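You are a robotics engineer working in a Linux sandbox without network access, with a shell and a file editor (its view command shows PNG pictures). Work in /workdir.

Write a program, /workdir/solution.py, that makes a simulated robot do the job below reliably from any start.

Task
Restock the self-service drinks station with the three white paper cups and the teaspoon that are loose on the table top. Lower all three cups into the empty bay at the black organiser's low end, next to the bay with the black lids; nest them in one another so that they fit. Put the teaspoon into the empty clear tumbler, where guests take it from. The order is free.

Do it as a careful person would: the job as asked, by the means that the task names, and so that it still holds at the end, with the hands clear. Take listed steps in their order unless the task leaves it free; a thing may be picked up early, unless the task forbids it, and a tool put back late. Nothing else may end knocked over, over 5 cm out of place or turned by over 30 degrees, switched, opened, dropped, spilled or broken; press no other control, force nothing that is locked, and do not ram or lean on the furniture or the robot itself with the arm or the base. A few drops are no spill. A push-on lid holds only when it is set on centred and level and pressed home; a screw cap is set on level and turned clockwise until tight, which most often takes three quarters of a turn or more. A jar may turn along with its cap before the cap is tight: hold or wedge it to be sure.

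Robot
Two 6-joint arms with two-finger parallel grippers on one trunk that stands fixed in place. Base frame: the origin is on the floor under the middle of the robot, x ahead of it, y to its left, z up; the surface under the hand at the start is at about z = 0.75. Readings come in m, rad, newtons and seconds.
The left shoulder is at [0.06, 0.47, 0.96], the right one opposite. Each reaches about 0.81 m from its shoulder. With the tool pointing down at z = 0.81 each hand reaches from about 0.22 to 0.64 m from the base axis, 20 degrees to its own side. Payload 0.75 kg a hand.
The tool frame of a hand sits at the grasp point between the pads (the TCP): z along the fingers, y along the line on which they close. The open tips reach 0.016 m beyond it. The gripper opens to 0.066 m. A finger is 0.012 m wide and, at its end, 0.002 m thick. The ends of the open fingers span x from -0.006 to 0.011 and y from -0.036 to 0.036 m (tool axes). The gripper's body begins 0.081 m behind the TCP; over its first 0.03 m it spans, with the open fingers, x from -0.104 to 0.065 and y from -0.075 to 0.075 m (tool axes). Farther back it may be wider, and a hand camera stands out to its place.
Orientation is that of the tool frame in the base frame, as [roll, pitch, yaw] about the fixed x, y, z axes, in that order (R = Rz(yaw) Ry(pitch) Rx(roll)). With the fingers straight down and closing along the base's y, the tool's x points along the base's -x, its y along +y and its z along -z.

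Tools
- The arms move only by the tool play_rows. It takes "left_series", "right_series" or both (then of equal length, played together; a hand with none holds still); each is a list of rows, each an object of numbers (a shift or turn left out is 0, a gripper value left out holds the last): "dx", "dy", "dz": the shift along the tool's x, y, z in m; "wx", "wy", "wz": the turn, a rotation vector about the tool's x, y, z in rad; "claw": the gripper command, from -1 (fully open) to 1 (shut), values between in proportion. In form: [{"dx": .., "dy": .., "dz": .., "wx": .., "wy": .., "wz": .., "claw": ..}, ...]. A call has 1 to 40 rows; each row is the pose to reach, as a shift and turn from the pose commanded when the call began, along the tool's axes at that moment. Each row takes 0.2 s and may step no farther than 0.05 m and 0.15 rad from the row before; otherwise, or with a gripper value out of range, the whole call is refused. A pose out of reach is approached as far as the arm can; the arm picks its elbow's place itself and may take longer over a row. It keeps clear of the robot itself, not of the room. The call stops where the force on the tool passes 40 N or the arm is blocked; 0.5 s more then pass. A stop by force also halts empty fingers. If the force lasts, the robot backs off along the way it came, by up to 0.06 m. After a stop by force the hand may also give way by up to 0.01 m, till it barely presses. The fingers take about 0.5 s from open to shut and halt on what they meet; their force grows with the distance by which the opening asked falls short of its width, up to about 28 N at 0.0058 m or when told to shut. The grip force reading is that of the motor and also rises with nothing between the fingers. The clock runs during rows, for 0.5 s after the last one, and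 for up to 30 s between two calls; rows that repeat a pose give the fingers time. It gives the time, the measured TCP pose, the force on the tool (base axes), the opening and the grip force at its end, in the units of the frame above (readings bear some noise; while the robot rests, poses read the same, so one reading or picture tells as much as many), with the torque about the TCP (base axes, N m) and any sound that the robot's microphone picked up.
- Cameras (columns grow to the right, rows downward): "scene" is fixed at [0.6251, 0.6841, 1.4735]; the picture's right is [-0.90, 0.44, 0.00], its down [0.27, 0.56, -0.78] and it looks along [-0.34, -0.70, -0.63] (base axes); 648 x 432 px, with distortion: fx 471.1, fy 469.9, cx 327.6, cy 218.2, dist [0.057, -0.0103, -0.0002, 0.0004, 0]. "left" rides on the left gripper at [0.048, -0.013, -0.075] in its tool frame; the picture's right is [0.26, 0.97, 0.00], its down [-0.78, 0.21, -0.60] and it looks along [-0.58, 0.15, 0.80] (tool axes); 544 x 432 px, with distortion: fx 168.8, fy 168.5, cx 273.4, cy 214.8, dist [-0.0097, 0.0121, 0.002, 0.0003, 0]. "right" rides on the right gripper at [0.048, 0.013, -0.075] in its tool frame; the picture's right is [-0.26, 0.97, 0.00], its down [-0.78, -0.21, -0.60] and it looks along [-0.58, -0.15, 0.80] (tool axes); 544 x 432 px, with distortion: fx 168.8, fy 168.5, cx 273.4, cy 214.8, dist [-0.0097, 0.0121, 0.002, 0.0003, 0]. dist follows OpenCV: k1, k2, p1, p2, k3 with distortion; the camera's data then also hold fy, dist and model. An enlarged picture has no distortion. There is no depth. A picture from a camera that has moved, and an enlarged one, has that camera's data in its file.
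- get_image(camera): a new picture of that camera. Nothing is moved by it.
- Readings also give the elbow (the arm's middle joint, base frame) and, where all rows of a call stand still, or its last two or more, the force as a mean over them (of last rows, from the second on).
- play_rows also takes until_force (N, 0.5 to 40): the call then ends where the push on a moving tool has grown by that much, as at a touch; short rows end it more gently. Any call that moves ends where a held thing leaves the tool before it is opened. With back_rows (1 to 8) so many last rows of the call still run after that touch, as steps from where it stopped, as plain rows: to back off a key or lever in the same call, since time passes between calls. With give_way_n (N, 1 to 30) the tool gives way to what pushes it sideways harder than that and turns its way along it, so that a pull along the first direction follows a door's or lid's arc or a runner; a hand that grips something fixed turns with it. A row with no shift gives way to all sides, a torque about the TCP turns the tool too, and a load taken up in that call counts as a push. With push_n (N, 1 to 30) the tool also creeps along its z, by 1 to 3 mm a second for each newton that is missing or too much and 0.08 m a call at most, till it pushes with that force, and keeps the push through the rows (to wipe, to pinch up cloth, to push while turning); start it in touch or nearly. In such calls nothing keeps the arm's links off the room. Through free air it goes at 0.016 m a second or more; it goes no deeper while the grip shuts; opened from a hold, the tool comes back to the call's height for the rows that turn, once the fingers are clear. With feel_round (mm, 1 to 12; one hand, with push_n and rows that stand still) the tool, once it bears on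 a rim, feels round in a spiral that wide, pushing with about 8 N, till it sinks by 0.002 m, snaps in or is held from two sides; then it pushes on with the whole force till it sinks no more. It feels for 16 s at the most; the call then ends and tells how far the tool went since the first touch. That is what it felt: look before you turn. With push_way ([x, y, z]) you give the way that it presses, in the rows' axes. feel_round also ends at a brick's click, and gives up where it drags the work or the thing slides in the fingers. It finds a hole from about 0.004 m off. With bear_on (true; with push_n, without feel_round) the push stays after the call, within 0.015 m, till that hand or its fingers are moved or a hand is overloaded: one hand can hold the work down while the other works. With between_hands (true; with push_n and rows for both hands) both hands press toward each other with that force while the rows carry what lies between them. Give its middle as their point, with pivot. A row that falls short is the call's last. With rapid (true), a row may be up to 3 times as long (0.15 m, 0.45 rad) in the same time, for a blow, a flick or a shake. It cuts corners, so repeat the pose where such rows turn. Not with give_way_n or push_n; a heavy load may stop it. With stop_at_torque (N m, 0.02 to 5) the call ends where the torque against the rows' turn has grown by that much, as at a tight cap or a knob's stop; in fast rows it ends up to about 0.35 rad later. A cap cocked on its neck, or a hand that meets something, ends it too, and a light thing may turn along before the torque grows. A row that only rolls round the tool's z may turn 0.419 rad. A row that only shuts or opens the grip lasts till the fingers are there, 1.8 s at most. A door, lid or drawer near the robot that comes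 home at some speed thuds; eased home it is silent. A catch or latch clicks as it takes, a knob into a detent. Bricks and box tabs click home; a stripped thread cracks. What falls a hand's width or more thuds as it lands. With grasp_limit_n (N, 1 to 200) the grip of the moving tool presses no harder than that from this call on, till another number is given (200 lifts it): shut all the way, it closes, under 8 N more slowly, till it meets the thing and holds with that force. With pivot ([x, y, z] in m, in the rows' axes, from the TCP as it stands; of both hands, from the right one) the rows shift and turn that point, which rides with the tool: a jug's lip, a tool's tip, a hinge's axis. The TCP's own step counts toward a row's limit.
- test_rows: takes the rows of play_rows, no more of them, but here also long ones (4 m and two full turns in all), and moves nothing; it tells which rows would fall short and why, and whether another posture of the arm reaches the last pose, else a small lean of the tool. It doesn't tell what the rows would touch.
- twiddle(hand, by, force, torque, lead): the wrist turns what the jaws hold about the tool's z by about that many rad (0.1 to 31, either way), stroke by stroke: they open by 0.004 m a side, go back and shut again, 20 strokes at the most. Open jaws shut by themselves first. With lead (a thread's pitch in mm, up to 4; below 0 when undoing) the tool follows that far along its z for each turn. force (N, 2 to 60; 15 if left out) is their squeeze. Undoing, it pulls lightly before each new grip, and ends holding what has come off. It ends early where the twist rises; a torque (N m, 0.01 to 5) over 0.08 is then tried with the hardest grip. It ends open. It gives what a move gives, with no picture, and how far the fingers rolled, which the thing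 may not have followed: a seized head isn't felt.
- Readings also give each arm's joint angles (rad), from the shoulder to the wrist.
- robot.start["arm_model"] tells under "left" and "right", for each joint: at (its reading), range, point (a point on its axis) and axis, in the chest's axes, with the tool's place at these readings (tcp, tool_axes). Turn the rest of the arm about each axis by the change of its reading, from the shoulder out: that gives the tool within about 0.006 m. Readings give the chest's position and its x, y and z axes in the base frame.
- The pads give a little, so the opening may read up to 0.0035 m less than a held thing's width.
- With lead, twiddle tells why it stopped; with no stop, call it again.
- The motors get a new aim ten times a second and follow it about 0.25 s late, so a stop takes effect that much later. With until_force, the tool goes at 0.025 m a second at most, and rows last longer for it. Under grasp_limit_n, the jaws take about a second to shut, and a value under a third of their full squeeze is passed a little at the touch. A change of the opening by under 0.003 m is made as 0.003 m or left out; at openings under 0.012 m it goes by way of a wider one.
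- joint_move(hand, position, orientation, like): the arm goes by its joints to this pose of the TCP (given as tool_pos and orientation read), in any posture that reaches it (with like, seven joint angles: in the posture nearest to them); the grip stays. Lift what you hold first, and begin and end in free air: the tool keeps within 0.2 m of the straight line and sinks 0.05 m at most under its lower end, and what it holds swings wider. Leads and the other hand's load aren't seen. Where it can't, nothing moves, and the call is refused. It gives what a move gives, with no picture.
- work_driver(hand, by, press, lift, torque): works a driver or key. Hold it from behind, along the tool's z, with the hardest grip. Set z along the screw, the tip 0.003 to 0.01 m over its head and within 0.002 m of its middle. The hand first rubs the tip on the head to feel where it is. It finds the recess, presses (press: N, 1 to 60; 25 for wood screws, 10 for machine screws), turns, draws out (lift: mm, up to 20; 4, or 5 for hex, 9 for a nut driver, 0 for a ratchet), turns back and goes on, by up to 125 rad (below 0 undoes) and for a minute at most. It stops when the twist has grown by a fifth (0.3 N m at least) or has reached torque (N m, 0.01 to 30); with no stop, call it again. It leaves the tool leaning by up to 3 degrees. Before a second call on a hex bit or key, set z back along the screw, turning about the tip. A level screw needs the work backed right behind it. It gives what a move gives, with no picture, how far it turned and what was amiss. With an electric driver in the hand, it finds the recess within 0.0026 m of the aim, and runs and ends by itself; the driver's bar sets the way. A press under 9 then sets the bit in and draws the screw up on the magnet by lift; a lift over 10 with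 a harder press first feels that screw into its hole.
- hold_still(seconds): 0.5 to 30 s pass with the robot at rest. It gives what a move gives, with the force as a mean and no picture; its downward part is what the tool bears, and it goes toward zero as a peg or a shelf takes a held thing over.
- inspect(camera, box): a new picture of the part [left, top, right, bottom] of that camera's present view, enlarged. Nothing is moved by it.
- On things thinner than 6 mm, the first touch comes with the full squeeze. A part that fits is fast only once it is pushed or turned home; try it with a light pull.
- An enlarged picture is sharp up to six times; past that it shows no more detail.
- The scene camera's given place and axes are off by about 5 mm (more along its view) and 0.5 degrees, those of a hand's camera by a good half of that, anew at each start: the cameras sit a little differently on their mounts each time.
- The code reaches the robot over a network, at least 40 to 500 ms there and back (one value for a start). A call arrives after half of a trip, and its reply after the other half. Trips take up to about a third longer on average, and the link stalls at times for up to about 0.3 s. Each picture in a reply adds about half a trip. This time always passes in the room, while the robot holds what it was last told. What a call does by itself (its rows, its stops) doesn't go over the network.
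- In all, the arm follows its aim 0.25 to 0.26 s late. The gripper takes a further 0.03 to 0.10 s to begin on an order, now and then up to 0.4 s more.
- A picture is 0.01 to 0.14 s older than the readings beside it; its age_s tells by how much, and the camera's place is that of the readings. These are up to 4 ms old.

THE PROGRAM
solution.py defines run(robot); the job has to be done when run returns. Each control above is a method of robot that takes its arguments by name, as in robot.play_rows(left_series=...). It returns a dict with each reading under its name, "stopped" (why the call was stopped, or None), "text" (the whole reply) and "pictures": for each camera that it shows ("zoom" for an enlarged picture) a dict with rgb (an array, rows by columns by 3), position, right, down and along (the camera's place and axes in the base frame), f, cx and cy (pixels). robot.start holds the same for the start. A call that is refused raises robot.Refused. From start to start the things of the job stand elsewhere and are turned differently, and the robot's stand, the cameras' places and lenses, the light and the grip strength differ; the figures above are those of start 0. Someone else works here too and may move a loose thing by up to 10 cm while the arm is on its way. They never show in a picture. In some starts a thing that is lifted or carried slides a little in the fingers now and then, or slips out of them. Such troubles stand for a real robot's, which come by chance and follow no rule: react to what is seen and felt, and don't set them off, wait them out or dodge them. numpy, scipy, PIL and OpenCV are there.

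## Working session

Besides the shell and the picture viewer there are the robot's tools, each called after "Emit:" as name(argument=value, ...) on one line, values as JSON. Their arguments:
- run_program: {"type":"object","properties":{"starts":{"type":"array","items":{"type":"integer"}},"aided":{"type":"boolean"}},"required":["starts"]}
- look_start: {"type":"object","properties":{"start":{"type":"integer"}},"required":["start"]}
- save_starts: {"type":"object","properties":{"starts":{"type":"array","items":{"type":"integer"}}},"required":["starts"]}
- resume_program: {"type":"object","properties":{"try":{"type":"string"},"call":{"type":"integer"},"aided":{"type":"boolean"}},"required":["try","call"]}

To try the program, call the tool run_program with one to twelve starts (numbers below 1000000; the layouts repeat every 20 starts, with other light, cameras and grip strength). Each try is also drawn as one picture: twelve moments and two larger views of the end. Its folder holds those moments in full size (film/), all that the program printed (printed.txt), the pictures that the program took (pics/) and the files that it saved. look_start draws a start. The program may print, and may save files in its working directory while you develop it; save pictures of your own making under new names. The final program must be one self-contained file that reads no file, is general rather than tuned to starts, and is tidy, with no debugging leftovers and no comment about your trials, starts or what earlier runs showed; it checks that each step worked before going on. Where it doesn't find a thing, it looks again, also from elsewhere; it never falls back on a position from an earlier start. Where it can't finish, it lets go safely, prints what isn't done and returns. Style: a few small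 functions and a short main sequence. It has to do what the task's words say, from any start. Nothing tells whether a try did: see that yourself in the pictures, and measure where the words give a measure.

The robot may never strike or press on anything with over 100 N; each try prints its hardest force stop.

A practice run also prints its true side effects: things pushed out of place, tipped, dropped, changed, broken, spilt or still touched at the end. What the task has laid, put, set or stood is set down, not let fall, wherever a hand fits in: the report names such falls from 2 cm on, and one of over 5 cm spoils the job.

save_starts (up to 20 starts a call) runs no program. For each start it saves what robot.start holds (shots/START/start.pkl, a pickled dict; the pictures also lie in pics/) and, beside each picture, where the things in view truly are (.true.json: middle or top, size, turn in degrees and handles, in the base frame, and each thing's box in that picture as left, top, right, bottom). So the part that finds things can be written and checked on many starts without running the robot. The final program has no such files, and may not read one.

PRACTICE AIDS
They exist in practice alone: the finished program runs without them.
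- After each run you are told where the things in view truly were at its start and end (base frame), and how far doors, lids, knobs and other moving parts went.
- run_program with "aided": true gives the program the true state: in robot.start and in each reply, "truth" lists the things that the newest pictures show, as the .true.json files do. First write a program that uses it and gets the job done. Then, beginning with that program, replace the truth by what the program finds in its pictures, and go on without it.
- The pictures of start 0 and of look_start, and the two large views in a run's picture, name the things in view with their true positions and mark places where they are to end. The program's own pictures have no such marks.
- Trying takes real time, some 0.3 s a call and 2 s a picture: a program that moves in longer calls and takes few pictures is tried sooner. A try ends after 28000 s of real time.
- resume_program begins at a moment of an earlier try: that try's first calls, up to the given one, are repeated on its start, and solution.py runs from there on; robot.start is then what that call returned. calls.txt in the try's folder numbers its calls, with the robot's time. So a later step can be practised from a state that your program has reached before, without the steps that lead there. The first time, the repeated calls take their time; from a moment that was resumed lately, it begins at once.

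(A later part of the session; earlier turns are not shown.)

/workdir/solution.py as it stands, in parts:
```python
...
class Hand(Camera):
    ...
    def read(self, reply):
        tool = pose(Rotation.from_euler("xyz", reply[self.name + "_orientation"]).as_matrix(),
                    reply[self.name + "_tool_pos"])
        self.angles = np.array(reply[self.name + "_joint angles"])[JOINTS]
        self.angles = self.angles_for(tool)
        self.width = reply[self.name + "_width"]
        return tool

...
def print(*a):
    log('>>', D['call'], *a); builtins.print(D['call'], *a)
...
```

Emit:
run_program(starts=[34,13,18,17,12,32], aided=true)

```text
start 34: the program ran to its end; ended at 1342 s after 414 calls; force stops 0; side effects: none; picture: runs/019_start34/film.png
truly, at the start (base frame, m): paper cup middle [0.407, 0.131, 0.815], turned -15.0 degrees; front left organiser bay top [0.596, 0.163, 0.753], turned -90.0 degrees; paper cup middle [0.341, 0.307, 0.815], turned -55.0 degrees; paper cup middle [0.275, 0.157, 0.815], turned 8.0 degrees; teaspoon middle [0.232, 0.023, 0.757], turned -70.0 degrees; tumbler middle [0.55, -0.223, 0.796], turned 33.0 degrees; cup lid middle [0.596, 0.037, 0.791], turned 120.0 degrees; cup lid middle [0.596, 0.037, 0.785], turned 30.0 degrees; cup lid middle [0.596, 0.037, 0.779], turned -60.0 degrees; cup lid middle [0.313, 0.481, 0.779], turned -115.0 degrees
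truly, at the end (base frame, m): paper cup middle [0.599, 0.152, 0.818], turned 62.0 degrees; front left organiser bay top [0.596, 0.163, 0.753], turned -90.0 degrees; paper cup middle [0.599, 0.152, 0.834], turned 153.0 degrees; paper cup middle [0.599, 0.152, 0.85], turned -111.0 degrees; teaspoon middle [0.554, -0.211, 0.817], turned -107.0 degrees; tumbler middle [0.55, -0.223, 0.796], turned 33.0 degrees; sponge middle [0.285, -0.82, 0.766]; cup lid middle [0.313, 0.481, 0.779], turned -115.0 degrees; cup lid middle [0.313, 0.481, 0.773], turned 178.0 degrees; cup lid middle [0.313, 0.481, 0.767], turned 110.0 degrees; plastic bag middle [0.38, 0.497, 0.773]; cup lid middle [0.44, 0.509, 0.785], turned -48.0 degrees
414 Done.

start 13: the program ran to its end; ended at 1215 s after 412 calls; force stops 0; side effects: none; picture: runs/019_start13/film.png
truly, at the start (base frame, m): paper cup middle [0.449, 0.175, 0.815], turned -43.0 degrees; front left organiser bay top [0.596, 0.213, 0.753], turned -90.0 degrees; paper cup middle [0.416, 0.331, 0.815], turned -163.0 degrees; paper cup middle [0.264, 0.25, 0.815], turned 13.0 degrees; teaspoon middle [0.312, -0.105, 0.757], turned -143.0 degrees; tumbler middle [0.503, -0.15, 0.796], turned 154.0 degrees; cup lid middle [0.44, 0.559, 0.785], turned -48.0 degrees; cup lid middle [0.313, 0.531, 0.779], turned -115.0 degrees; cup lid middle [0.44, 0.559, 0.779], turned -115.0 degrees; plastic bag middle [0.38, 0.547, 0.773]; cup lid middle [0.313, 0.531, 0.773], turned 178.0 degrees; cup lid middle [0.44, 0.559, 0.773], turned 177.0 degrees; cup lid middle [0.313, 0.531, 0.767], turned 110.0 degrees; cup lid middle [0.44, 0.559, 0.767], turned 110.0 degrees; wooden tray middle [0.378, 0.536, 0.758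], turned -89.0 degrees; cup lid middle [0.596, 0.087, 0.791], turned 120.0 degrees
truly, at the end (base frame, m): paper cup middle [0.595, 0.214, 0.818], turned -91.0 degrees; paper cup middle [0.595, 0.213, 0.834], turned 112.0 degrees; paper cup middle [0.595, 0.213, 0.85], turned -65.0 degrees; teaspoon middle [0.498, -0.138, 0.817], turned -60.0 degrees; tumbler middle [0.503, -0.15, 0.796], turned 154.0 degrees; sponge middle [0.285, -0.77, 0.766]; cup lid middle [0.313, 0.531, 0.779], turned -115.0 degrees; cup lid middle [0.313, 0.531, 0.773], turned 178.0 degrees; cup lid middle [0.313, 0.531, 0.767], turned 110.0 degrees; plastic bag middle [0.38, 0.547, 0.773]; cup lid middle [0.44, 0.559, 0.785], turned -48.0 degrees; cup lid middle [0.44, 0.559, 0.779], turned -115.0 degrees; wooden tray middle [0.378, 0.536, 0.758], turned -89.0 degrees; cup lid middle [0.44, 0.559, 0.773], turned 177.0 degrees; cup lid middle [0.44, 0.559, 0.767], turned 110.0 degrees
166 the cup is not seen in the left hand
412 Done.

start 18: the program ran to its end; ended at 1328 s after 419 calls; force stops 0; side effects: none; picture: runs/019_start18/film.png
truly, at the start (base frame, m): paper cup middle [0.421, 0.133, 0.815], turned -84.0 degrees; front left organiser bay top [0.596, 0.163, 0.753], turned -90.0 degrees; paper cup middle [0.408, 0.284, 0.815], turned 64.0 degrees; paper cup middle [0.25, 0.268, 0.815], turned 130.0 degrees; teaspoon middle [0.411, 0.014, 0.757], turned -15.0 degrees; tumbler middle [0.473, -0.25, 0.796], turned -9.0 degrees; cup lid middle [0.596, 0.037, 0.791], turned 120.0 degrees; cup lid middle [0.596, 0.037, 0.785], turned 30.0 degrees; cup lid middle [0.313, 0.481, 0.779], turned -115.0 degrees
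truly, at the end (base frame, m): paper cup middle [0.596, 0.164, 0.818], turned -158.0 degrees; front left organiser bay top [0.596, 0.163, 0.753], turned -90.0 degrees; paper cup middle [0.596, 0.164, 0.834], turned -19.0 degrees; paper cup middle [0.596, 0.165, 0.85], turned -18.0 degrees; teaspoon middle [0.464, -0.241, 0.817], turned -39.0 degrees; tumbler middle [0.473, -0.25, 0.796], turned -9.0 degrees; sponge middle [0.285, -0.82, 0.766]; cup lid middle [0.313, 0.481, 0.779], turned -115.0 degrees; cup lid middle [0.313, 0.481, 0.773], turned 178.0 degrees; cup lid middle [0.313, 0.481, 0.767], turned 110.0 degrees; plastic bag middle [0.38, 0.497, 0.773]; cup lid middle [0.44, 0.509, 0.785], turned -48.0 degrees; cup lid middle [0.44, 0.509, 0.779], turned -115.0 degrees
170 the cup is not seen in the left hand
419 Done.

start 17: the program ran to its end; ended at 1676 s after 544 calls; force stops 0; side effects: none; picture: runs/019_start17/film.png
truly, at the start (base frame, m): paper cup middle [0.453, 0.201, 0.815], turned -27.0 degrees; front left organiser bay top [0.596, 0.213, 0.753], turned -90.0 degrees; paper cup middle [0.4, 0.355, 0.815], turned -4.0 degrees; paper cup middle [0.288, 0.287, 0.815], turned -100.0 degrees; teaspoon middle [0.322, -0.028, 0.757], turned -171.0 degrees; tumbler middle [0.508, -0.102, 0.796], turned 167.0 degrees; cup lid middle [0.313, 0.531, 0.779], turned -115.0 degrees; cup lid middle [0.313, 0.531, 0.773], turned 178.0 degrees; cup lid middle [0.313, 0.531, 0.767], turned 110.0 degrees; plastic bag middle [0.38, 0.547, 0.773]; cup lid middle [0.44, 0.559, 0.785], turned -48.0 degrees; wooden tray middle [0.378, 0.536, 0.758], turned -89.0 degrees; cup lid middle [0.44, 0.559, 0.779], turned -115.0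 degrees; cup lid middle [0.44, 0.559, 0.773], turned 177.0 degrees; cup lid middle [0.44, 0.559, 0.767], turned 110.0 degrees; cup lid middle [0.596, 0.087, 0.791], turned 120.0 degrees
truly, at the end (base frame, m): paper cup middle [0.594, 0.215, 0.818], turned -69.0 degrees; paper cup middle [0.594, 0.215, 0.834], turned -30.0 degrees; paper cup middle [0.594, 0.215, 0.85], turned -144.0 degrees; teaspoon middle [0.521, -0.102, 0.817], turned 179.0 degrees; tumbler middle [0.508, -0.102, 0.796], turned 167.0 degrees; sponge middle [0.285, -0.77, 0.766]; cup lid middle [0.313, 0.531, 0.779], turned -115.0 degrees; cup lid middle [0.313, 0.531, 0.773], turned 178.0 degrees; cup lid middle [0.313, 0.531, 0.767], turned 110.0 degrees; plastic bag middle [0.38, 0.547, 0.773]; cup lid middle [0.44, 0.559, 0.785], turned -48.0 degrees; cup lid middle [0.44, 0.559, 0.779], turned -115.0 degrees; wooden tray middle [0.378, 0.536, 0.758], turned -89.0 degrees; cup lid middle [0.44, 0.559, 0.773], turned 177.0 degrees; cup lid middle [0.44, 0.559, 0.767], turned 110.0 degrees
84 the cup is no longer where it was
210 the stack is no longer where it was
213 the stack is no longer where it was
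423 the tumbler is no longer where it was
426 the tumbler is no longer where it was
544 Done.

start 12: the program ran to its end; ended at 1313 s after 431 calls; force stops 0; side effects: none; picture: runs/019_start12/film.png
truly, at the start (base frame, m): paper cup middle [0.441, 0.156, 0.815], turned 180.0 degrees; front left organiser bay top [0.596, 0.163, 0.753], turned -90.0 degrees; paper cup middle [0.404, 0.322, 0.815], turned -82.0 degrees; paper cup middle [0.233, 0.273, 0.815], turned 93.0 degrees; teaspoon middle [0.242, 0.059, 0.757], turned 79.0 degrees; tumbler middle [0.55, -0.207, 0.796], turned 14.0 degrees; cup lid middle [0.515, -0.675, 0.758], turned 10.0 degrees; cup lid middle [0.313, 0.481, 0.779], turned -115.0 degrees; cup lid middle [0.313, 0.481, 0.773], turned 178.0 degrees; cup lid middle [0.313, 0.481, 0.767], turned 110.0 degrees; plastic bag middle [0.38, 0.497, 0.773]; cup lid middle [0.44, 0.509, 0.785], turned -48.0 degrees; wooden tray middle [0.378, 0.486, 0.758], turned -89.0 degrees; cup lid middle [0.44, 0.509, 0.779], turned -115.0 degrees; cup lid middle [0.44, 0.509, 0.773], turned 177.0 degrees; cup lid middle [0.44, 0.509, 0.767], turned 110.0 degrees
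truly, at the end (base frame, m): paper cup middle [0.595, 0.168, 0.818], turned -74.0 degrees; front left organiser bay top [0.595, 0.163, 0.753], turned -90.0 degrees; paper cup middle [0.595, 0.168, 0.834], turned 12.0 degrees; paper cup middle [0.595, 0.168, 0.851], turned -41.0 degrees; teaspoon middle [0.562, -0.211, 0.817], turned 166.0 degrees; tumbler middle [0.55, -0.207, 0.796], turned 14.0 degrees; sponge middle [0.285, -0.82, 0.766]; cup lid middle [0.313, 0.481, 0.779], turned -115.0 degrees; cup lid middle [0.313, 0.481, 0.773], turned 178.0 degrees; cup lid middle [0.313, 0.481, 0.767], turned 110.0 degrees; plastic bag middle [0.38, 0.497, 0.773]; cup lid middle [0.44, 0.509, 0.785], turned -48.0 degrees
311 the right hand cannot bring the teaspoon to the tumbler
311 the right hand cannot bring the teaspoon to the tumbler
431 Done.

start 32: the program ran to its end; ended at 1519 s after 446 calls; force stops 0; side effects: none; picture: runs/019_start32/film.png
truly, at the start (base frame, m): paper cup middle [0.441, 0.156, 0.815], turned 180.0 degrees; front left organiser bay top [0.596, 0.163, 0.753], turned -90.0 degrees; paper cup middle [0.404, 0.322, 0.815], turned -82.0 degrees; paper cup middle [0.233, 0.273, 0.815], turned 93.0 degrees; teaspoon middle [0.242, 0.059, 0.757], turned 79.0 degrees; tumbler middle [0.55, -0.207, 0.796], turned 14.0 degrees; cup lid middle [0.313, 0.481, 0.779], turned -115.0 degrees; cup lid middle [0.313, 0.481, 0.773], turned 178.0 degrees; cup lid middle [0.596, 0.037, 0.791], turned 120.0 degrees; cup lid middle [0.313, 0.481, 0.767], turned 110.0 degrees; cup lid middle [0.596, 0.037, 0.785], turned 30.0 degrees; plastic bag middle [0.38, 0.497, 0.773]; cup lid middle [0.44, 0.509, 0.785], turned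 -48.0 degrees; wooden tray middle [0.378, 0.486, 0.758], turned -90.0 degrees; cup lid middle [0.44, 0.509, 0.779], turned -115.0 degrees; cup lid middle [0.44, 0.509, 0.773], turned 177.0 degrees
truly, at the end (base frame, m): paper cup middle [0.594, 0.165, 0.818], turned -134.0 degrees; front left organiser bay top [0.596, 0.163, 0.753], turned -90.0 degrees; paper cup middle [0.594, 0.165, 0.836], turned 124.0 degrees; paper cup middle [0.594, 0.165, 0.852], turned -60.0 degrees; teaspoon middle [0.55, -0.22, 0.818], turned 102.0 degrees; tumbler middle [0.55, -0.207, 0.796], turned 14.0 degrees; sponge middle [0.285, -0.82, 0.766]; cup lid middle [0.313, 0.481, 0.779], turned -115.0 degrees; cup lid middle [0.313, 0.481, 0.773], turned 178.0 degrees; cup lid middle [0.313, 0.481, 0.767], turned 110.0 degrees; plastic bag middle [0.38, 0.497, 0.773]; cup lid middle [0.44, 0.509, 0.785], turned -48.0 degrees
298 the right arm stopped: stopped in row 7 (right hand): the held thing left the tool; the commanded pose is now the measured one
343 the teaspoon is no longer where it was
446 Done.
```

```bash
cd /workdir; cat build.sh; sh build.sh; wc -l solution.py; grep -n -i -E "truth|debug|inject|open\(|imwrite|pickle|\.save" solution.py; python3 -c "import ast;ast.parse(open('solution.py').read());print('ok')"; ls runs | tail -8
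```

```text
cd /workdir; cat dev/a_core.py dev/b_fit.py dev/b_shapes.py dev/c_robot.py dev/d_plan.py dev/e_job.py $@ > solution.py; python -c "import solution"; rm -rf __pycache__
1254 solution.py
ok
017_start7
018_start34
019_start12
019_start13
019_start17
019_start18
019_start32
019_start34
```

```bash
cd /workdir; cat dev/e_job.py
```

```text
# ---------------------------------------------------------------- the job

class Transfer:
    """One hand taking one thing from its frame to a place."""

    def __init__(self, scene, hands, blocks, kind, frame, place):
        self.scene, self.hands, self.blocks = scene, hands, blocks
        self.kind, self.frame, self.place, self.put_in = kind, frame, place, None
        self.hand, self.grip = best_grip(hands, kind, frame, place, blocks)

    def sight(self, shape, guesses, spread, least, tool=None):
        """The exact pose of a thing near one of the guesses, from new close pictures; None if it is not there.
        The tool is that of the gripper that holds it."""
        outline = np.concatenate([apply(guess, shape(apply(inverse(guess), self.scene.given[:3, 3]))[:, :3])
                                  for guess in guesses])
        around = np.concatenate([outline + 0.01 * way for way in np.r_[np.eye(3), -np.eye(3)]])
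        views = self.hand.look_at(around) + self.scene.look_at(around)
        for view in views:
            view.tool = tool
        frames = [fit(views, shape, guess, spread) for guess in guesses]
        doubts = [0.25 * np.linalg.norm(difference(guesses[0], guess)[3:]) for guess in guesses]
        return likeliest([(support(views, shape, frame)[:2] @ [1, 0.5] - doubt, frame)
                          for frame, doubt in zip(frames, doubts)], least)

    def confirm(self, thing, frame):
        """The exact pose of a thing that ought to stand at the frame."""
        frame = self.sight(thing.shape, [frame], thing.spread, thing.least)
        if frame is None:
            raise Trouble(f"the {thing.name} is no longer where it was")
        return frame

    def check_grip(self, must_see=True):
        """Measures how the thing sits in the fingers, in which it may have swung or slid."""
        tool, kind = self.hand.tool(), self.kind
        guesses = [tool @ pose(rot([0, swing, 0])) @ inverse(self.grip) for swing in (0, -0.17, 0.17, -0.34, 0.34)]
        frame = self.sight(kind.shape, guesses, kind.spread_held, kind.least_held, tool) if self.hand.holds() else None
        if frame is not None:
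            self.grip = inverse(frame) @ tool
        elif must_see:
            raise Trouble(f"the {kind.name} is not seen in the {self.hand.name} hand")

    def pick_up(self):
        hand, approach = self.hand, self.kind.approach(self.frame)
        for leg in route(hand, shifted(self.frame @ self.grip, approach), GRIPPER, self.blocks, TABLE + 0.155):
            hand.follow(leg, self.kind.opening)
            self.frame = self.confirm(self.kind, self.frame)
        goal = self.frame @ self.grip
        hand.move(shifted(goal, 0.75 * approach), step=0.004)
        try:
            hand.settle(goal, approach)
            hand.grip(0)
            hand.move(shifted(hand.tool(), 0.025 * UP), step=0.005)
            self.check_grip()
        except Trouble:
            if hand.holds():
                hand.move(goal, step=0.004)
            self.release(approach)
            raise
        if self.kind is not Cup:
            self.draw_in()

    def draw_in(self):
        """Brings the thing away from the table's near edge, over which it would be lost if it fell."""
        hand, tool = self.hand, self.hand.tool()
        path = hand.line(shifted(tool, (CLEAR_OF_EDGE - tool[0, 3]) * np.array([1, 0.35 * hand.side, 0])))
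        if tool[0, 3] < CLEAR_OF_EDGE and path and clearance(swept(hand, path, self.load()), self.blocks) > 0.015:
            hand.follow(path)

    def aim_at(self, place, near=None):
        """The pose of the tool at which the thing is to be let go."""
        tool = best_release(self.hand, self.grip, place, self.blocks, near)[1]
        if tool is None:
            raise Trouble(f"the {self.hand.name} hand cannot bring the {self.kind.name} to the {place.name}")
        return tool

    def load(self):
        return np.r_[GRIPPER, apply(inverse(self.grip), self.kind.body)]

    def set_down(self, place):
        hand, goal = self.hand, self.aim_at(place)
        hand.follow(sum(route(hand, shifted(goal, place.rise * UP), self.load(), self.blocks, TABLE + 0.06), []))
        if place.frame is not None:
            place.frame = self.confirm(place, place.frame)
        for heights in ((place.rise - 0.008, 0.035), (0.027,)):
            self.check_grip(must_see=place.frame is not None)
            goal = self.aim_at(place, near=goal)
            for height in heights:
                hand.move(shifted(goal, height * UP), step=0.006)
        try:
            hand.settle(goal, 0.03 * UP)
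        except Trouble:
            if np.linalg.norm(difference(hand.tool(), goal)[:3]) > 0.01:
                raise
        self.put_in = place
        self.release(0.04 * UP)

    def release(self, away):
        self.hand.grip(Hand.AJAR)
        self.hand.move(shifted(self.hand.tool(), away), step=0.007)

    def put_aside(self):
        """Sets the thing on the table, away from where its place may have been moved to; failing that, lowers
        it as far as there is room."""
        hand = self.hand
        if self.place.frame is not None:
            keep_off = [(self.place.frame, [0, 0], 0.14)]
            self.place = Stopover(self.hands, self.kind, self.place, self.blocks, keep_off)
            self.blocks = self.blocks + keep_off
        if any(not hand.holds() or worked(self.set_down, self.place) for _ in range(3)):
            return
        try:
            while path := hand.line(shifted(hand.tool(), -0.01 * UP)):
                if not is_clear(hand, path, self.load(), self.blocks, 0):
                    break
                hand.follow(path)
        finally:
            self.release(0.04 * UP)

    def rise(self):
        path = way_up(self.hand, self.hand.angles, GRIPPER, TABLE + 0.24, self.blocks)
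        if path is None:
            raise Trouble(f"the {self.hand.name} arm finds no way up")
        self.hand.follow(path)

    def carry_out(self):
        """Ends with the hand empty and parked, however the steps went."""
        if not worked(self.pick_up):
            self.hand.misses.append(self.frame @ self.grip)
        for _ in range(2):
            if self.hand.holds():
                worked(self.set_down, self.place)
        if self.hand.holds():
            worked(self.put_aside)
        if not any(worked(self.rise) for _ in range(3)):
            raise Trouble(f"the {self.hand.name} arm is stuck")
        self.hand.park()


def worked(step, *arguments):
    try:
        step(*arguments)
        return True
    except Trouble as trouble:
        print(trouble)
        return False


def survey(scene, hands, bay=None, spoon_put=False):
    """Finds the things on the table; while any is missing it adds pictures from other places."""
    views = scene.tiles()
    for poses in SURVEYS:
        for hand in hands:
            views += hand.pictures_from([pose(tool_down(0, lean), [x, hand.side * y, z]) for x, y, z, lean in poses])
        layout = Layout(views, bay, spoon_put)
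        if layout.complete():
            break
    return layout


def errands(layout):
    """What is to be moved, as kind, frame and place: cups nearest the bay first, then the spoon."""
    if layout.floor is not None:
        for frame in sorted(layout.cups, key=lambda frame: apart(frame[:3, 3], layout.floor)):
            yield Cup, frame, (EmptyBay if layout.stack is None else Stack)(layout)
    if layout.spoon is not None and layout.tumbler is not None and not layout.spoon_placed:
        yield layout.spoon_kind, layout.spoon, Tumbler(layout)


def next_transfer(scene, hands, layout):
    """A thing straight to its place or, where no one hand can do that, to a stopover."""
    for direct, (kind, frame, place) in product((True, False), errands(layout)):
        blocks = layout.blocks(leave_out=frame)
        place = place if direct else Stopover(hands, kind, place, blocks)
        transfer = Transfer(scene, hands, blocks, kind, frame, place)
        if transfer.hand is not None:
            return transfer
    return None


def run(robot):
    scene, hands, layout = SceneCamera(robot), [Hand(robot, "left"), Hand(robot, "right")], None
    try:
        calibrate(scene, hands)
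        layout, spoon_put = survey(scene, hands), False
        for _ in range(MOST_TRANSFERS):
            transfer = next_transfer(scene, hands, layout) if layout.undone() else None
            if transfer is None:
                break
            transfer.carry_out()
            spoon_put = spoon_put or isinstance(transfer.put_in, Tumbler)
            layout = survey(scene, hands, layout.bay, spoon_put)
    except (Trouble, robot.Refused) as trouble:
        print("Gave up:", trouble)
    undone = ["nothing moved"] if layout is None else layout.undone()
    print("Not done: " + "; ".join(undone) if undone else "Done.")
```

Emit:
run_program(starts=[40,41,42,43,44,45,46,47,48,49,50,51], aided=false)

```text
start 40: the program ran to its end; ended at 1051 s after 359 calls; force stops 0; side effects: none; picture: runs/020_start40/film.png
truly, at the start (base frame, m): paper cup middle [0.451, 0.171, 0.815], turned 73.0 degrees; front left organiser bay top [0.596, 0.163, 0.753], turned -90.0 degrees; paper cup middle [0.422, 0.314, 0.815], turned 23.0 degrees; paper cup middle [0.249, 0.207, 0.815], turned -136.0 degrees; teaspoon middle [0.351, -0.042, 0.757], turned 176.0 degrees; tumbler middle [0.483, -0.198, 0.796], turned 140.0 degrees; cup lid middle [0.596, 0.037, 0.791], turned 120.0 degrees; cup lid middle [0.596, 0.037, 0.785], turned 30.0 degrees
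truly, at the end (base frame, m): paper cup middle [0.596, 0.165, 0.818], turned 27.0 degrees; front left organiser bay top [0.596, 0.163, 0.753], turned -90.0 degrees; paper cup middle [0.595, 0.165, 0.834], turned -155.0 degrees; paper cup middle [0.595, 0.165, 0.85], turned 90.0 degrees; teaspoon middle [0.488, -0.21, 0.817], turned 122.0 degrees; tumbler middle [0.483, -0.198, 0.796], turned 140.0 degrees; sponge middle [0.285, -0.82, 0.766]; cup lid middle [0.313, 0.481, 0.779], turned -115.0 degrees; cup lid middle [0.313, 0.481, 0.773], turned 178.0 degrees; cup lid middle [0.313, 0.481, 0.767], turned 110.0 degrees; plastic bag middle [0.38, 0.497, 0.773]; cup lid middle [0.44, 0.509, 0.785], turned -48.0 degrees
Done.

start 41: the program ran to its end; ended at 1596 s after 516 calls; force stops 0; side effects: none; picture: runs/020_start41/film.png
truly, at the start (base frame, m): paper cup middle [0.442, 0.18, 0.815], turned 70.0 degrees; front left organiser bay top [0.596, 0.213, 0.753], turned -90.0 degrees; paper cup middle [0.346, 0.365, 0.815], turned 86.0 degrees; paper cup middle [0.288, 0.235, 0.815], turned 160.0 degrees; teaspoon middle [0.267, -0.05, 0.757], turned 47.0 degrees; tumbler middle [0.593, -0.122, 0.796], turned -69.0 degrees; cup lid middle [0.515, -0.625, 0.758], turned 10.0 degrees; cup lid middle [0.515, -0.75, 0.758], turned -60.0 degrees; cup lid middle [0.313, 0.531, 0.779], turned -115.0 degrees; cup lid middle [0.313, 0.531, 0.773], turned 178.0 degrees; sponge middle [0.285, -0.77, 0.766]; cup lid middle [0.313, 0.531, 0.767], turned 110.0 degrees; plastic bag middle [0.38, 0.547, 0.773]; cup lid middle [0.44, 0.559, 0.785], turned -48.0 degrees; cup lid middle [0.44, 0.559, 0.779], turned -115.0 degrees; wooden tray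 middle [0.378, 0.536, 0.758], turned -89.0 degrees
truly, at the end (base frame, m): paper cup middle [0.598, 0.213, 0.818], turned 20.0 degrees; paper cup middle [0.598, 0.212, 0.834], turned 131.0 degrees; paper cup middle [0.598, 0.212, 0.85], turned -4.0 degrees; teaspoon middle [0.599, -0.11, 0.817], turned -107.0 degrees; tumbler middle [0.593, -0.122, 0.796], turned -69.0 degrees; sponge middle [0.285, -0.77, 0.766]; cup lid middle [0.313, 0.531, 0.779], turned -115.0 degrees; cup lid middle [0.313, 0.531, 0.773], turned 178.0 degrees; cup lid middle [0.313, 0.531, 0.767], turned 110.0 degrees; plastic bag middle [0.38, 0.547, 0.773]; cup lid middle [0.44, 0.559, 0.785], turned -48.0 degrees; cup lid middle [0.44, 0.559, 0.779], turned -115.0 degrees; wooden tray middle [0.378, 0.536, 0.758], turned -89.0 degrees; cup lid middle [0.44, 0.559, 0.773], turned 177.0 degrees; cup lid middle [0.44, 0.559, 0.767], turned 110.0 degrees
the right arm stopped: stopped in row 5 (right hand): the held thing left the tool; the commanded pose is now the measured one
the right hand cannot bring the teaspoon to the tumbler
the right hand cannot bring the teaspoon to the tumbler
Done.

start 42: the program ran to its end; ended at 1221 s after 421 calls; force stops 0; side effects: none; picture: runs/020_start42/film.png
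truly, at the start (base frame, m): paper cup middle [0.394, 0.235, 0.815], turned -88.0 degrees; front left organiser bay top [0.596, 0.213, 0.753], turned -90.0 degrees; paper cup middle [0.417, 0.373, 0.815], turned -113.0 degrees; paper cup middle [0.254, 0.25, 0.815], turned -18.0 degrees; teaspoon middle [0.24, -0.011, 0.757], turned -48.0 degrees; tumbler middle [0.504, -0.198, 0.796], turned 148.0 degrees; cup lid middle [0.313, 0.531, 0.779], turned -115.0 degrees; cup lid middle [0.313, 0.531, 0.773], turned 178.0 degrees; cup lid middle [0.313, 0.531, 0.767], turned 110.0 degrees; plastic bag middle [0.38, 0.547, 0.773]; cup lid middle [0.44, 0.559, 0.785], turned -48.0 degrees; cup lid middle [0.44, 0.559, 0.779], turned -115.0 degrees; cup lid middle [0.596, 0.087, 0.791], turned 120.0 degrees; wooden tray middle [0.378, 0.536, 0.758], turned -90.0 degrees; cup lid middle [0.44, 0.559, 0.773], turned 177.0 degrees; cup lid middle [0.596, 0.087, 0.785], turned 30.0 degrees
truly, at the end (base frame, m): paper cup middle [0.597, 0.213, 0.818], turned -165.0 degrees; front left organiser bay top [0.596, 0.213, 0.753], turned -90.0 degrees; paper cup middle [0.597, 0.214, 0.835], turned 156.0 degrees; paper cup middle [0.597, 0.213, 0.85], turned -65.0 degrees; teaspoon middle [0.504, -0.185, 0.817], turned -89.0 degrees; tumbler middle [0.504, -0.198, 0.796], turned 148.0 degrees; sponge middle [0.285, -0.77, 0.766]; cup lid middle [0.313, 0.531, 0.779], turned -115.0 degrees; cup lid middle [0.313, 0.531, 0.773], turned 178.0 degrees; cup lid middle [0.313, 0.531, 0.767], turned 110.0 degrees; plastic bag middle [0.38, 0.547, 0.773]; cup lid middle [0.44, 0.559, 0.785], turned -48.0 degrees; cup lid middle [0.44, 0.559, 0.779], turned -115.0 degrees; wooden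 tray middle [0.378, 0.536, 0.758], turned -90.0 degrees; cup lid middle [0.44, 0.559, 0.773], turned 177.0 degrees; cup lid middle [0.44, 0.559, 0.767], turned 110.0 degrees
Done.

start 43: the program ran to its end; ended at 1225 s after 424 calls; force stops 0; side effects: none; picture: runs/020_start43/film.png
truly, at the start (base frame, m): paper cup middle [0.393, 0.129, 0.815], turned -76.0 degrees; front left organiser bay top [0.596, 0.163, 0.753], turned -90.0 degrees; paper cup middle [0.412, 0.283, 0.815], turned -168.0 degrees; paper cup middle [0.256, 0.26, 0.815], turned 50.0 degrees; teaspoon middle [0.285, -0.119, 0.757], turned -125.0 degrees; tumbler middle [0.596, -0.137, 0.796], turned 47.0 degrees; cup lid middle [0.313, 0.481, 0.779], turned -115.0 degrees; cup lid middle [0.313, 0.481, 0.773], turned 178.0 degrees; cup lid middle [0.596, 0.037, 0.791], turned 120.0 degrees; cup lid middle [0.313, 0.481, 0.767], turned 110.0 degrees; cup lid middle [0.596, 0.037, 0.785], turned 30.0 degrees; plastic bag middle [0.38, 0.497, 0.773]; wooden tray middle [0.378, 0.486, 0.758], turned -89.0 degrees; cup lid middle [0.44, 0.509, 0.785], turned -48.0 degrees
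truly, at the end (base frame, m): paper cup middle [0.595, 0.166, 0.818], turned -135.0 degrees; front left organiser bay top [0.595, 0.163, 0.753], turned -90.0 degrees; paper cup middle [0.595, 0.166, 0.834], turned 28.0 degrees; paper cup middle [0.595, 0.166, 0.85], turned -102.0 degrees; teaspoon middle [0.609, -0.138, 0.817], turned 179.0 degrees; tumbler middle [0.596, -0.137, 0.796], turned 48.0 degrees; sponge middle [0.285, -0.82, 0.766]; cup lid middle [0.313, 0.481, 0.779], turned -115.0 degrees; cup lid middle [0.313, 0.481, 0.773], turned 178.0 degrees; cup lid middle [0.313, 0.481, 0.767], turned 110.0 degrees; plastic bag middle [0.38, 0.497, 0.773]; cup lid middle [0.44, 0.509, 0.785], turned -48.0 degrees; cup lid middle [0.44, 0.509, 0.779], turned -115.0 degrees
the cup is no longer where it was
Done.

start 44: the program ran to its end; ended at 1090 s after 360 calls; force stops 0; side effects: none; picture: runs/020_start44/film.png
truly, at the start (base frame, m): paper cup middle [0.471, 0.154, 0.815], turned -90.0 degrees; front left organiser bay top [0.596, 0.163, 0.753], turned -90.0 degrees; paper cup middle [0.42, 0.28, 0.815], turned -102.0 degrees; paper cup middle [0.247, 0.198, 0.815], turned 7.0 degrees; teaspoon middle [0.439, 0.039, 0.757], turned 41.0 degrees; tumbler middle [0.548, -0.242, 0.796], turned -5.0 degrees; cup lid middle [0.313, 0.481, 0.779], turned -115.0 degrees; cup lid middle [0.313, 0.481, 0.773], turned 178.0 degrees; cup lid middle [0.313, 0.481, 0.767], turned 110.0 degrees; plastic bag middle [0.38, 0.497, 0.773]; cup lid middle [0.44, 0.509, 0.785], turned -48.0 degrees; cup lid middle [0.44, 0.509, 0.779], turned -115.0 degrees; wooden tray middle [0.378, 0.486, 0.758], turned -90.0 degrees; cup lid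 middle [0.44, 0.509, 0.773], turned 177.0 degrees; cup lid middle [0.44, 0.509, 0.767], turned 110.0 degrees; cup lid middle [0.596, 0.037, 0.791], turned 120.0 degrees
truly, at the end (base frame, m): paper cup middle [0.593, 0.162, 0.818], turned -151.0 degrees; paper cup middle [0.593, 0.162, 0.834], turned -148.0 degrees; paper cup middle [0.593, 0.161, 0.85], turned -125.0 degrees; teaspoon middle [0.543, -0.23, 0.817], turned -63.0 degrees; tumbler middle [0.548, -0.242, 0.796], turned -5.0 degrees; sponge middle [0.285, -0.82, 0.766]; cup lid middle [0.313, 0.481, 0.779], turned -115.0 degrees; cup lid middle [0.313, 0.481, 0.773], turned 178.0 degrees; cup lid middle [0.313, 0.481, 0.767], turned 110.0 degrees; plastic bag middle [0.38, 0.497, 0.773]; cup lid middle [0.44, 0.509, 0.785], turned -48.0 degrees
Done.

start 45: the program ran to its end; ended at 1053 s after 357 calls; force stops 0; side effects: none; picture: runs/020_start45/film.png
truly, at the start (base frame, m): paper cup middle [0.422, 0.145, 0.815], turned 128.0 degrees; front left organiser bay top [0.596, 0.163, 0.753], turned -90.0 degrees; paper cup middle [0.415, 0.29, 0.815], turned -118.0 degrees; paper cup middle [0.266, 0.21, 0.815], turned -47.0 degrees; teaspoon middle [0.357, -0.043, 0.757], turned 114.0 degrees; tumbler middle [0.584, -0.105, 0.796], turned 154.0 degrees; cup lid middle [0.596, 0.037, 0.791], turned 120.0 degrees; cup lid middle [0.596, 0.037, 0.785], turned 30.0 degrees; cup lid middle [0.313, 0.481, 0.779], turned -115.0 degrees; cup lid middle [0.313, 0.481, 0.773], turned 178.0 degrees; cup lid middle [0.313, 0.481, 0.767], turned 110.0 degrees; plastic bag middle [0.38, 0.497, 0.773]
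truly, at the end (base frame, m): paper cup middle [0.598, 0.167, 0.818], turned 69.0 degrees; front left organiser bay top [0.596, 0.163, 0.753], turned -90.0 degrees; paper cup middle [0.598, 0.167, 0.834], turned 92.0 degrees; paper cup middle [0.598, 0.167, 0.852], turned -165.0 degrees; teaspoon middle [0.589, -0.093, 0.817], turned -107.0 degrees; tumbler middle [0.584, -0.105, 0.796], turned 154.0 degrees; sponge middle [0.285, -0.82, 0.766]; cup lid middle [0.313, 0.481, 0.779], turned -115.0 degrees; cup lid middle [0.313, 0.481, 0.773], turned 178.0 degrees; cup lid middle [0.313, 0.481, 0.767], turned 110.0 degrees; plastic bag middle [0.38, 0.497, 0.773]; cup lid middle [0.44, 0.509, 0.785], turned -48.0 degrees; cup lid middle [0.44, 0.509, 0.779], turned -115.0 degrees
Done.

start 46: the program ran to its end; ended at 1273 s after 399 calls; force stops 0; side effects: none; picture: runs/020_start46/film.png
truly, at the start (base frame, m): paper cup middle [0.447, 0.216, 0.815], turned 161.0 degrees; front left organiser bay top [0.596, 0.213, 0.753], turned -90.0 degrees; paper cup middle [0.4, 0.34, 0.815], turned -90.0 degrees; paper cup middle [0.255, 0.25, 0.815], turned -12.0 degrees; teaspoon middle [0.409, 0.068, 0.757], turned -107.0 degrees; tumbler middle [0.471, -0.128, 0.796], turned -84.0 degrees; cup lid middle [0.596, 0.087, 0.791], turned 120.0 degrees; cup lid middle [0.596, 0.087, 0.785], turned 30.0 degrees
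truly, at the end (base frame, m): paper cup middle [0.594, 0.213, 0.818], turned 116.0 degrees; front left organiser bay top [0.596, 0.213, 0.753], turned -90.0 degrees; paper cup middle [0.594, 0.213, 0.836], turned -166.0 degrees; paper cup middle [0.594, 0.213, 0.852], turned 79.0 degrees; teaspoon middle [0.481, -0.135, 0.817], turned 143.0 degrees; tumbler middle [0.471, -0.128, 0.796], turned -84.0 degrees; sponge middle [0.285, -0.77, 0.766]; cup lid middle [0.313, 0.531, 0.779], turned -115.0 degrees; cup lid middle [0.313, 0.531, 0.773], turned 178.0 degrees; cup lid middle [0.313, 0.531, 0.767], turned 110.0 degrees; plastic bag middle [0.38, 0.547, 0.773]; cup lid middle [0.44, 0.559, 0.785], turned -48.0 degrees; cup lid middle [0.44, 0.559, 0.779], turned -115.0 degrees; wooden tray middle [0.378, 0.536, 0.758], turned -89.0 degrees; cup lid middle [0.44, 0.559, 0.773], turned 177.0 degrees; cup lid middle [0.44, 0.559, 0.767], turned 110.0 degrees
the teaspoon is no longer where it was
Done.

start 47: the program ran to its end; ended at 3777 s after 1132 calls; force stops 0; side effects: none; picture: runs/020_start47/film.png
truly, at the start (base frame, m): paper cup middle [0.46, 0.2, 0.815], turned -100.0 degrees; front left organiser bay top [0.596, 0.213, 0.753], turned -90.0 degrees; paper cup middle [0.418, 0.333, 0.815], turned -63.0 degrees; paper cup middle [0.289, 0.234, 0.815], turned -166.0 degrees; teaspoon middle [0.299, 0.142, 0.757], turned -171.0 degrees; tumbler middle [0.565, -0.047, 0.796], turned 40.0 degrees; cup lid middle [0.596, 0.087, 0.791], turned 120.0 degrees; cup lid middle [0.596, 0.087, 0.785], turned 30.0 degrees; cup lid middle [0.596, 0.087, 0.779], turned -60.0 degrees
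truly, at the end (base frame, m): paper cup middle [0.594, 0.214, 0.818], turned -131.0 degrees; paper cup middle [0.594, 0.214, 0.834], turned -136.0 degrees; paper cup middle [0.594, 0.214, 0.85], turned 89.0 degrees; teaspoon middle [0.568, -0.035, 0.817], turned -107.0 degrees; tumbler middle [0.565, -0.047, 0.796], turned 40.0 degrees; sponge middle [0.285, -0.77, 0.766]; cup lid middle [0.313, 0.531, 0.779], turned -115.0 degrees; cup lid middle [0.313, 0.531, 0.773], turned 178.0 degrees; cup lid middle [0.313, 0.531, 0.767], turned 110.0 degrees; plastic bag middle [0.38, 0.547, 0.773]; cup lid middle [0.44, 0.559, 0.785], turned -48.0 degrees; cup lid middle [0.44, 0.559, 0.779], turned -115.0 degrees; wooden tray middle [0.378, 0.536, 0.758], turned -90.0 degrees; cup lid middle [0.44, 0.559, 0.773], turned 177.0 degrees; cup lid middle [0.44, 0.559, 0.767], turned 110.0 degrees
the left hand cannot bring the teaspoon to the tumbler
the left hand cannot bring the teaspoon to the tumbler
the left hand cannot bring the teaspoon to the tumbler
the left hand cannot bring the teaspoon to the tumbler
the left hand cannot bring the teaspoon to the tumbler
the left hand cannot bring the teaspoon to the tumbler
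the left hand cannot bring the teaspoon to the tumbler
the left hand cannot bring the teaspoon to the tumbler
the left hand cannot bring the teaspoon to the tumbler
the left hand cannot bring the teaspoon to the tumbler
the left hand cannot bring the teaspoon to the tumbler
the left hand cannot bring the teaspoon to the tumbler
the left hand cannot bring the teaspoon to the tumbler
the left hand cannot bring the teaspoon to the tumbler
the left hand cannot bring the teaspoon to the tumbler
the left hand cannot bring the teaspoon to the tumbler
the left hand cannot bring the teaspoon to the tumbler
the left hand cannot bring the teaspoon to the tumbler
the left hand cannot bring the teaspoon to the tumbler
the left hand cannot bring the teaspoon to the tumbler
the left hand cannot bring the teaspoon to the tumbler
the left hand cannot bring the teaspoon to the tumbler
Done.

start 48: the program ran to its end; ended at 1308 s after 419 calls; force stops 0; side effects: none; picture: runs/020_start48/film.png
truly, at the start (base frame, m): paper cup middle [0.471, 0.207, 0.815], turned 179.0 degrees; front left organiser bay top [0.596, 0.213, 0.753], turned -90.0 degrees; paper cup middle [0.424, 0.346, 0.815], turned 132.0 degrees; paper cup middle [0.247, 0.268, 0.815], turned -111.0 degrees; teaspoon middle [0.25, 0.024, 0.757], turned 38.0 degrees; tumbler middle [0.588, -0.065, 0.796], turned -64.0 degrees; cup lid middle [0.515, -0.625, 0.758], turned 10.0 degrees; cup lid middle [0.313, 0.531, 0.779], turned -115.0 degrees; cup lid middle [0.313, 0.531, 0.773], turned 178.0 degrees; cup lid middle [0.313, 0.531, 0.767], turned 110.0 degrees; plastic bag middle [0.38, 0.547, 0.773]; cup lid middle [0.44, 0.559, 0.785], turned -48.0 degrees; cup lid middle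 [0.44, 0.559, 0.779], turned -115.0 degrees; wooden tray middle [0.378, 0.536, 0.758], turned -89.0 degrees; cup lid middle [0.515, -0.75, 0.758], turned -60.0 degrees; cup lid middle [0.44, 0.559, 0.773], turned 177.0 degrees
truly, at the end (base frame, m): paper cup middle [0.595, 0.214, 0.818], turned 135.0 degrees; front left organiser bay top [0.596, 0.213, 0.753], turned -90.0 degrees; paper cup middle [0.595, 0.214, 0.836], turned 55.0 degrees; paper cup middle [0.595, 0.214, 0.853], turned 175.0 degrees; teaspoon middle [0.599, -0.058, 0.817], turned -154.0 degrees; tumbler middle [0.588, -0.065, 0.796], turned -64.0 degrees; sponge middle [0.285, -0.77, 0.766]; cup lid middle [0.313, 0.531, 0.779], turned -115.0 degrees; cup lid middle [0.313, 0.531, 0.773], turned 178.0 degrees; cup lid middle [0.313, 0.531, 0.767], turned 110.0 degrees; plastic bag middle [0.38, 0.547, 0.773]; cup lid middle [0.44, 0.559, 0.785], turned -48.0 degrees; cup lid middle [0.44, 0.559, 0.779], turned -115.0 degrees; wooden tray middle [0.378, 0.536, 0.758], turned -89.0 degrees; cup lid middle [0.44, 0.559, 0.773], turned 177.0 degrees; cup lid middle [0.44, 0.559, 0.767], turned 110.0 degrees
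Done.

start 49: the program ran to its end; ended at 1316 s after 410 calls; force stops 0; side effects: none; picture: runs/020_start49/film.png
truly, at the start (base frame, m): paper cup middle [0.44, 0.167, 0.815], turned -169.0 degrees; front left organiser bay top [0.596, 0.163, 0.753], turned -90.0 degrees; paper cup middle [0.424, 0.306, 0.815], turned 56.0 degrees; paper cup middle [0.276, 0.214, 0.815], turned 179.0 degrees; teaspoon middle [0.277, -0.134, 0.757], turned -113.0 degrees; tumbler middle [0.596, -0.151, 0.796], turned -166.0 degrees; cup lid middle [0.44, 0.509, 0.785], turned -48.0 degrees; cup lid middle [0.44, 0.509, 0.779], turned -115.0 degrees; cup lid middle [0.313, 0.481, 0.779], turned -115.0 degrees; plastic bag middle [0.38, 0.497, 0.773]; cup lid middle [0.44, 0.509, 0.773], turned 177.0 degrees; cup lid middle [0.313, 0.481, 0.773], turned 178.0 degrees; cup lid middle [0.44, 0.509, 0.767], turned 110.0 degrees; cup lid middle [0.313, 0.481, 0.767], turned 110.0 degrees; wooden tray middle [0.378, 0.486, 0.758], turned -89.0 degrees; cup lid middle [0.596, 0.037, 0.791], turned 120.0 degrees
truly, at the end (base frame, m): paper cup middle [0.598, 0.16, 0.818], turned 128.0 degrees; front left organiser bay top [0.595, 0.163, 0.753], turned -90.0 degrees; paper cup middle [0.599, 0.159, 0.834], turned -77.0 degrees; paper cup middle [0.598, 0.159, 0.85], turned 58.0 degrees; teaspoon middle [0.609, -0.154, 0.817], turned 177.0 degrees; tumbler middle [0.596, -0.151, 0.796], turned -166.0 degrees; sponge middle [0.285, -0.82, 0.766]; cup lid middle [0.313, 0.481, 0.779], turned -115.0 degrees; cup lid middle [0.313, 0.481, 0.773], turned 178.0 degrees; cup lid middle [0.313, 0.481, 0.767], turned 110.0 degrees; plastic bag middle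 [0.38, 0.497, 0.773]; cup lid middle [0.44, 0.509, 0.785], turned -48.0 degrees; cup lid middle [0.44, 0.509, 0.779], turned -115.0 degrees
the right arm stopped: stopped in row 22 (right hand): the held thing left the tool; the commanded pose is now the measured one
Done.

start 50: the program ran to its end; ended at 1082 s after 346 calls; force stops 0; side effects: none; picture: runs/020_start50/film.png
truly, at the start (base frame, m): paper cup middle [0.442, 0.165, 0.815], turned 71.0 degrees; front left organiser bay top [0.596, 0.163, 0.753], turned -90.0 degrees; paper cup middle [0.372, 0.288, 0.815], turned -171.0 degrees; paper cup middle [0.243, 0.209, 0.815], turned -96.0 degrees; teaspoon middle [0.357, -0.146, 0.757], turned -20.0 degrees; tumbler middle [0.599, -0.147, 0.796], turned -20.0 degrees; cup lid middle [0.313, 0.481, 0.779], turned -115.0 degrees; cup lid middle [0.313, 0.481, 0.773], turned 178.0 degrees; cup lid middle [0.44, 0.509, 0.785], turned -48.0 degrees; plastic bag middle [0.38, 0.497, 0.773]; cup lid middle [0.313, 0.481, 0.767], turned 110.0 degrees; cup lid middle [0.44, 0.509, 0.779], turned -115.0 degrees; cup lid middle [0.44, 0.509, 0.773], turned 177.0 degrees; wooden tray middle [0.378, 0.486, 0.758], turned -90.0 degrees; cup lid middle [0.44, 0.509, 0.767], turned 110.0 degrees; cup lid middle [0.596, 0.037, 0.791], turned 120.0 degrees
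truly, at the end (base frame, m): paper cup middle [0.593, 0.162, 0.818], turned 139.0 degrees; front left organiser bay top [0.596, 0.163, 0.753], turned -90.0 degrees; paper cup middle [0.593, 0.162, 0.836], turned 40.0 degrees; paper cup middle [0.593, 0.162, 0.854], turned 142.0 degrees; teaspoon middle [0.605, -0.136, 0.817], turned -122.0 degrees; tumbler middle [0.599, -0.147, 0.796], turned -20.0 degrees; sponge middle [0.285, -0.82, 0.766]; cup lid middle [0.313, 0.481, 0.779], turned -115.0 degrees; cup lid middle [0.313, 0.481, 0.773], turned 178.0 degrees; cup lid middle [0.313, 0.481, 0.767], turned 110.0 degrees; plastic bag middle [0.38, 0.497, 0.773]; cup lid middle [0.44, 0.509, 0.785], turned -48.0 degrees
Done.

start 51: the program ran to its end; ended at 1250 s after 424 calls; force stops 0; side effects: none; picture: runs/020_start51/film.png
truly, at the start (base frame, m): paper cup middle [0.452, 0.123, 0.815], turned 128.0 degrees; front left organiser bay top [0.596, 0.163, 0.753], turned -90.0 degrees; paper cup middle [0.396, 0.271, 0.815], turned 172.0 degrees; paper cup middle [0.257, 0.218, 0.815], turned 153.0 degrees; teaspoon middle [0.391, -0.103, 0.757], turned -176.0 degrees; tumbler middle [0.524, -0.186, 0.796], turned 73.0 degrees; cup lid middle [0.313, 0.481, 0.779], turned -115.0 degrees; cup lid middle [0.313, 0.481, 0.773], turned 178.0 degrees; cup lid middle [0.313, 0.481, 0.767], turned 110.0 degrees; plastic bag middle [0.38, 0.497, 0.773]; cup lid middle [0.44, 0.509, 0.785], turned -48.0 degrees; wooden tray middle [0.378, 0.486, 0.758], turned -90.0 degrees; cup lid middle [0.44, 0.509, 0.779], turned -115.0 degrees; cup lid middle [0.44, 0.509, 0.773], turned 177.0 degrees; cup lid middle [0.44, 0.509, 0.767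], turned 110.0 degrees; cup lid middle [0.596, 0.037, 0.791], turned 120.0 degrees
truly, at the end (base frame, m): paper cup middle [0.597, 0.162, 0.818], turned -140.0 degrees; front left organiser bay top [0.596, 0.163, 0.753], turned -90.0 degrees; paper cup middle [0.597, 0.162, 0.834], turned 21.0 degrees; paper cup middle [0.597, 0.162, 0.85], turned 4.0 degrees; teaspoon middle [0.518, -0.175, 0.818], turned -64.0 degrees; tumbler middle [0.524, -0.186, 0.796], turned 73.0 degrees; sponge middle [0.285, -0.82, 0.766]; cup lid middle [0.313, 0.481, 0.779], turned -115.0 degrees; cup lid middle [0.313, 0.481, 0.773], turned 178.0 degrees; cup lid middle [0.313, 0.481, 0.767], turned 110.0 degrees; plastic bag middle [0.38, 0.497, 0.773]; cup lid middle [0.44, 0.509, 0.785], turned -48.0 degrees; cup lid middle [0.44, 0.509, 0.779], turned -115.0 degrees
the right arm stopped: stopped in row 6 (right hand): the held thing left the tool; the commanded pose is now the measured one
Done.
```

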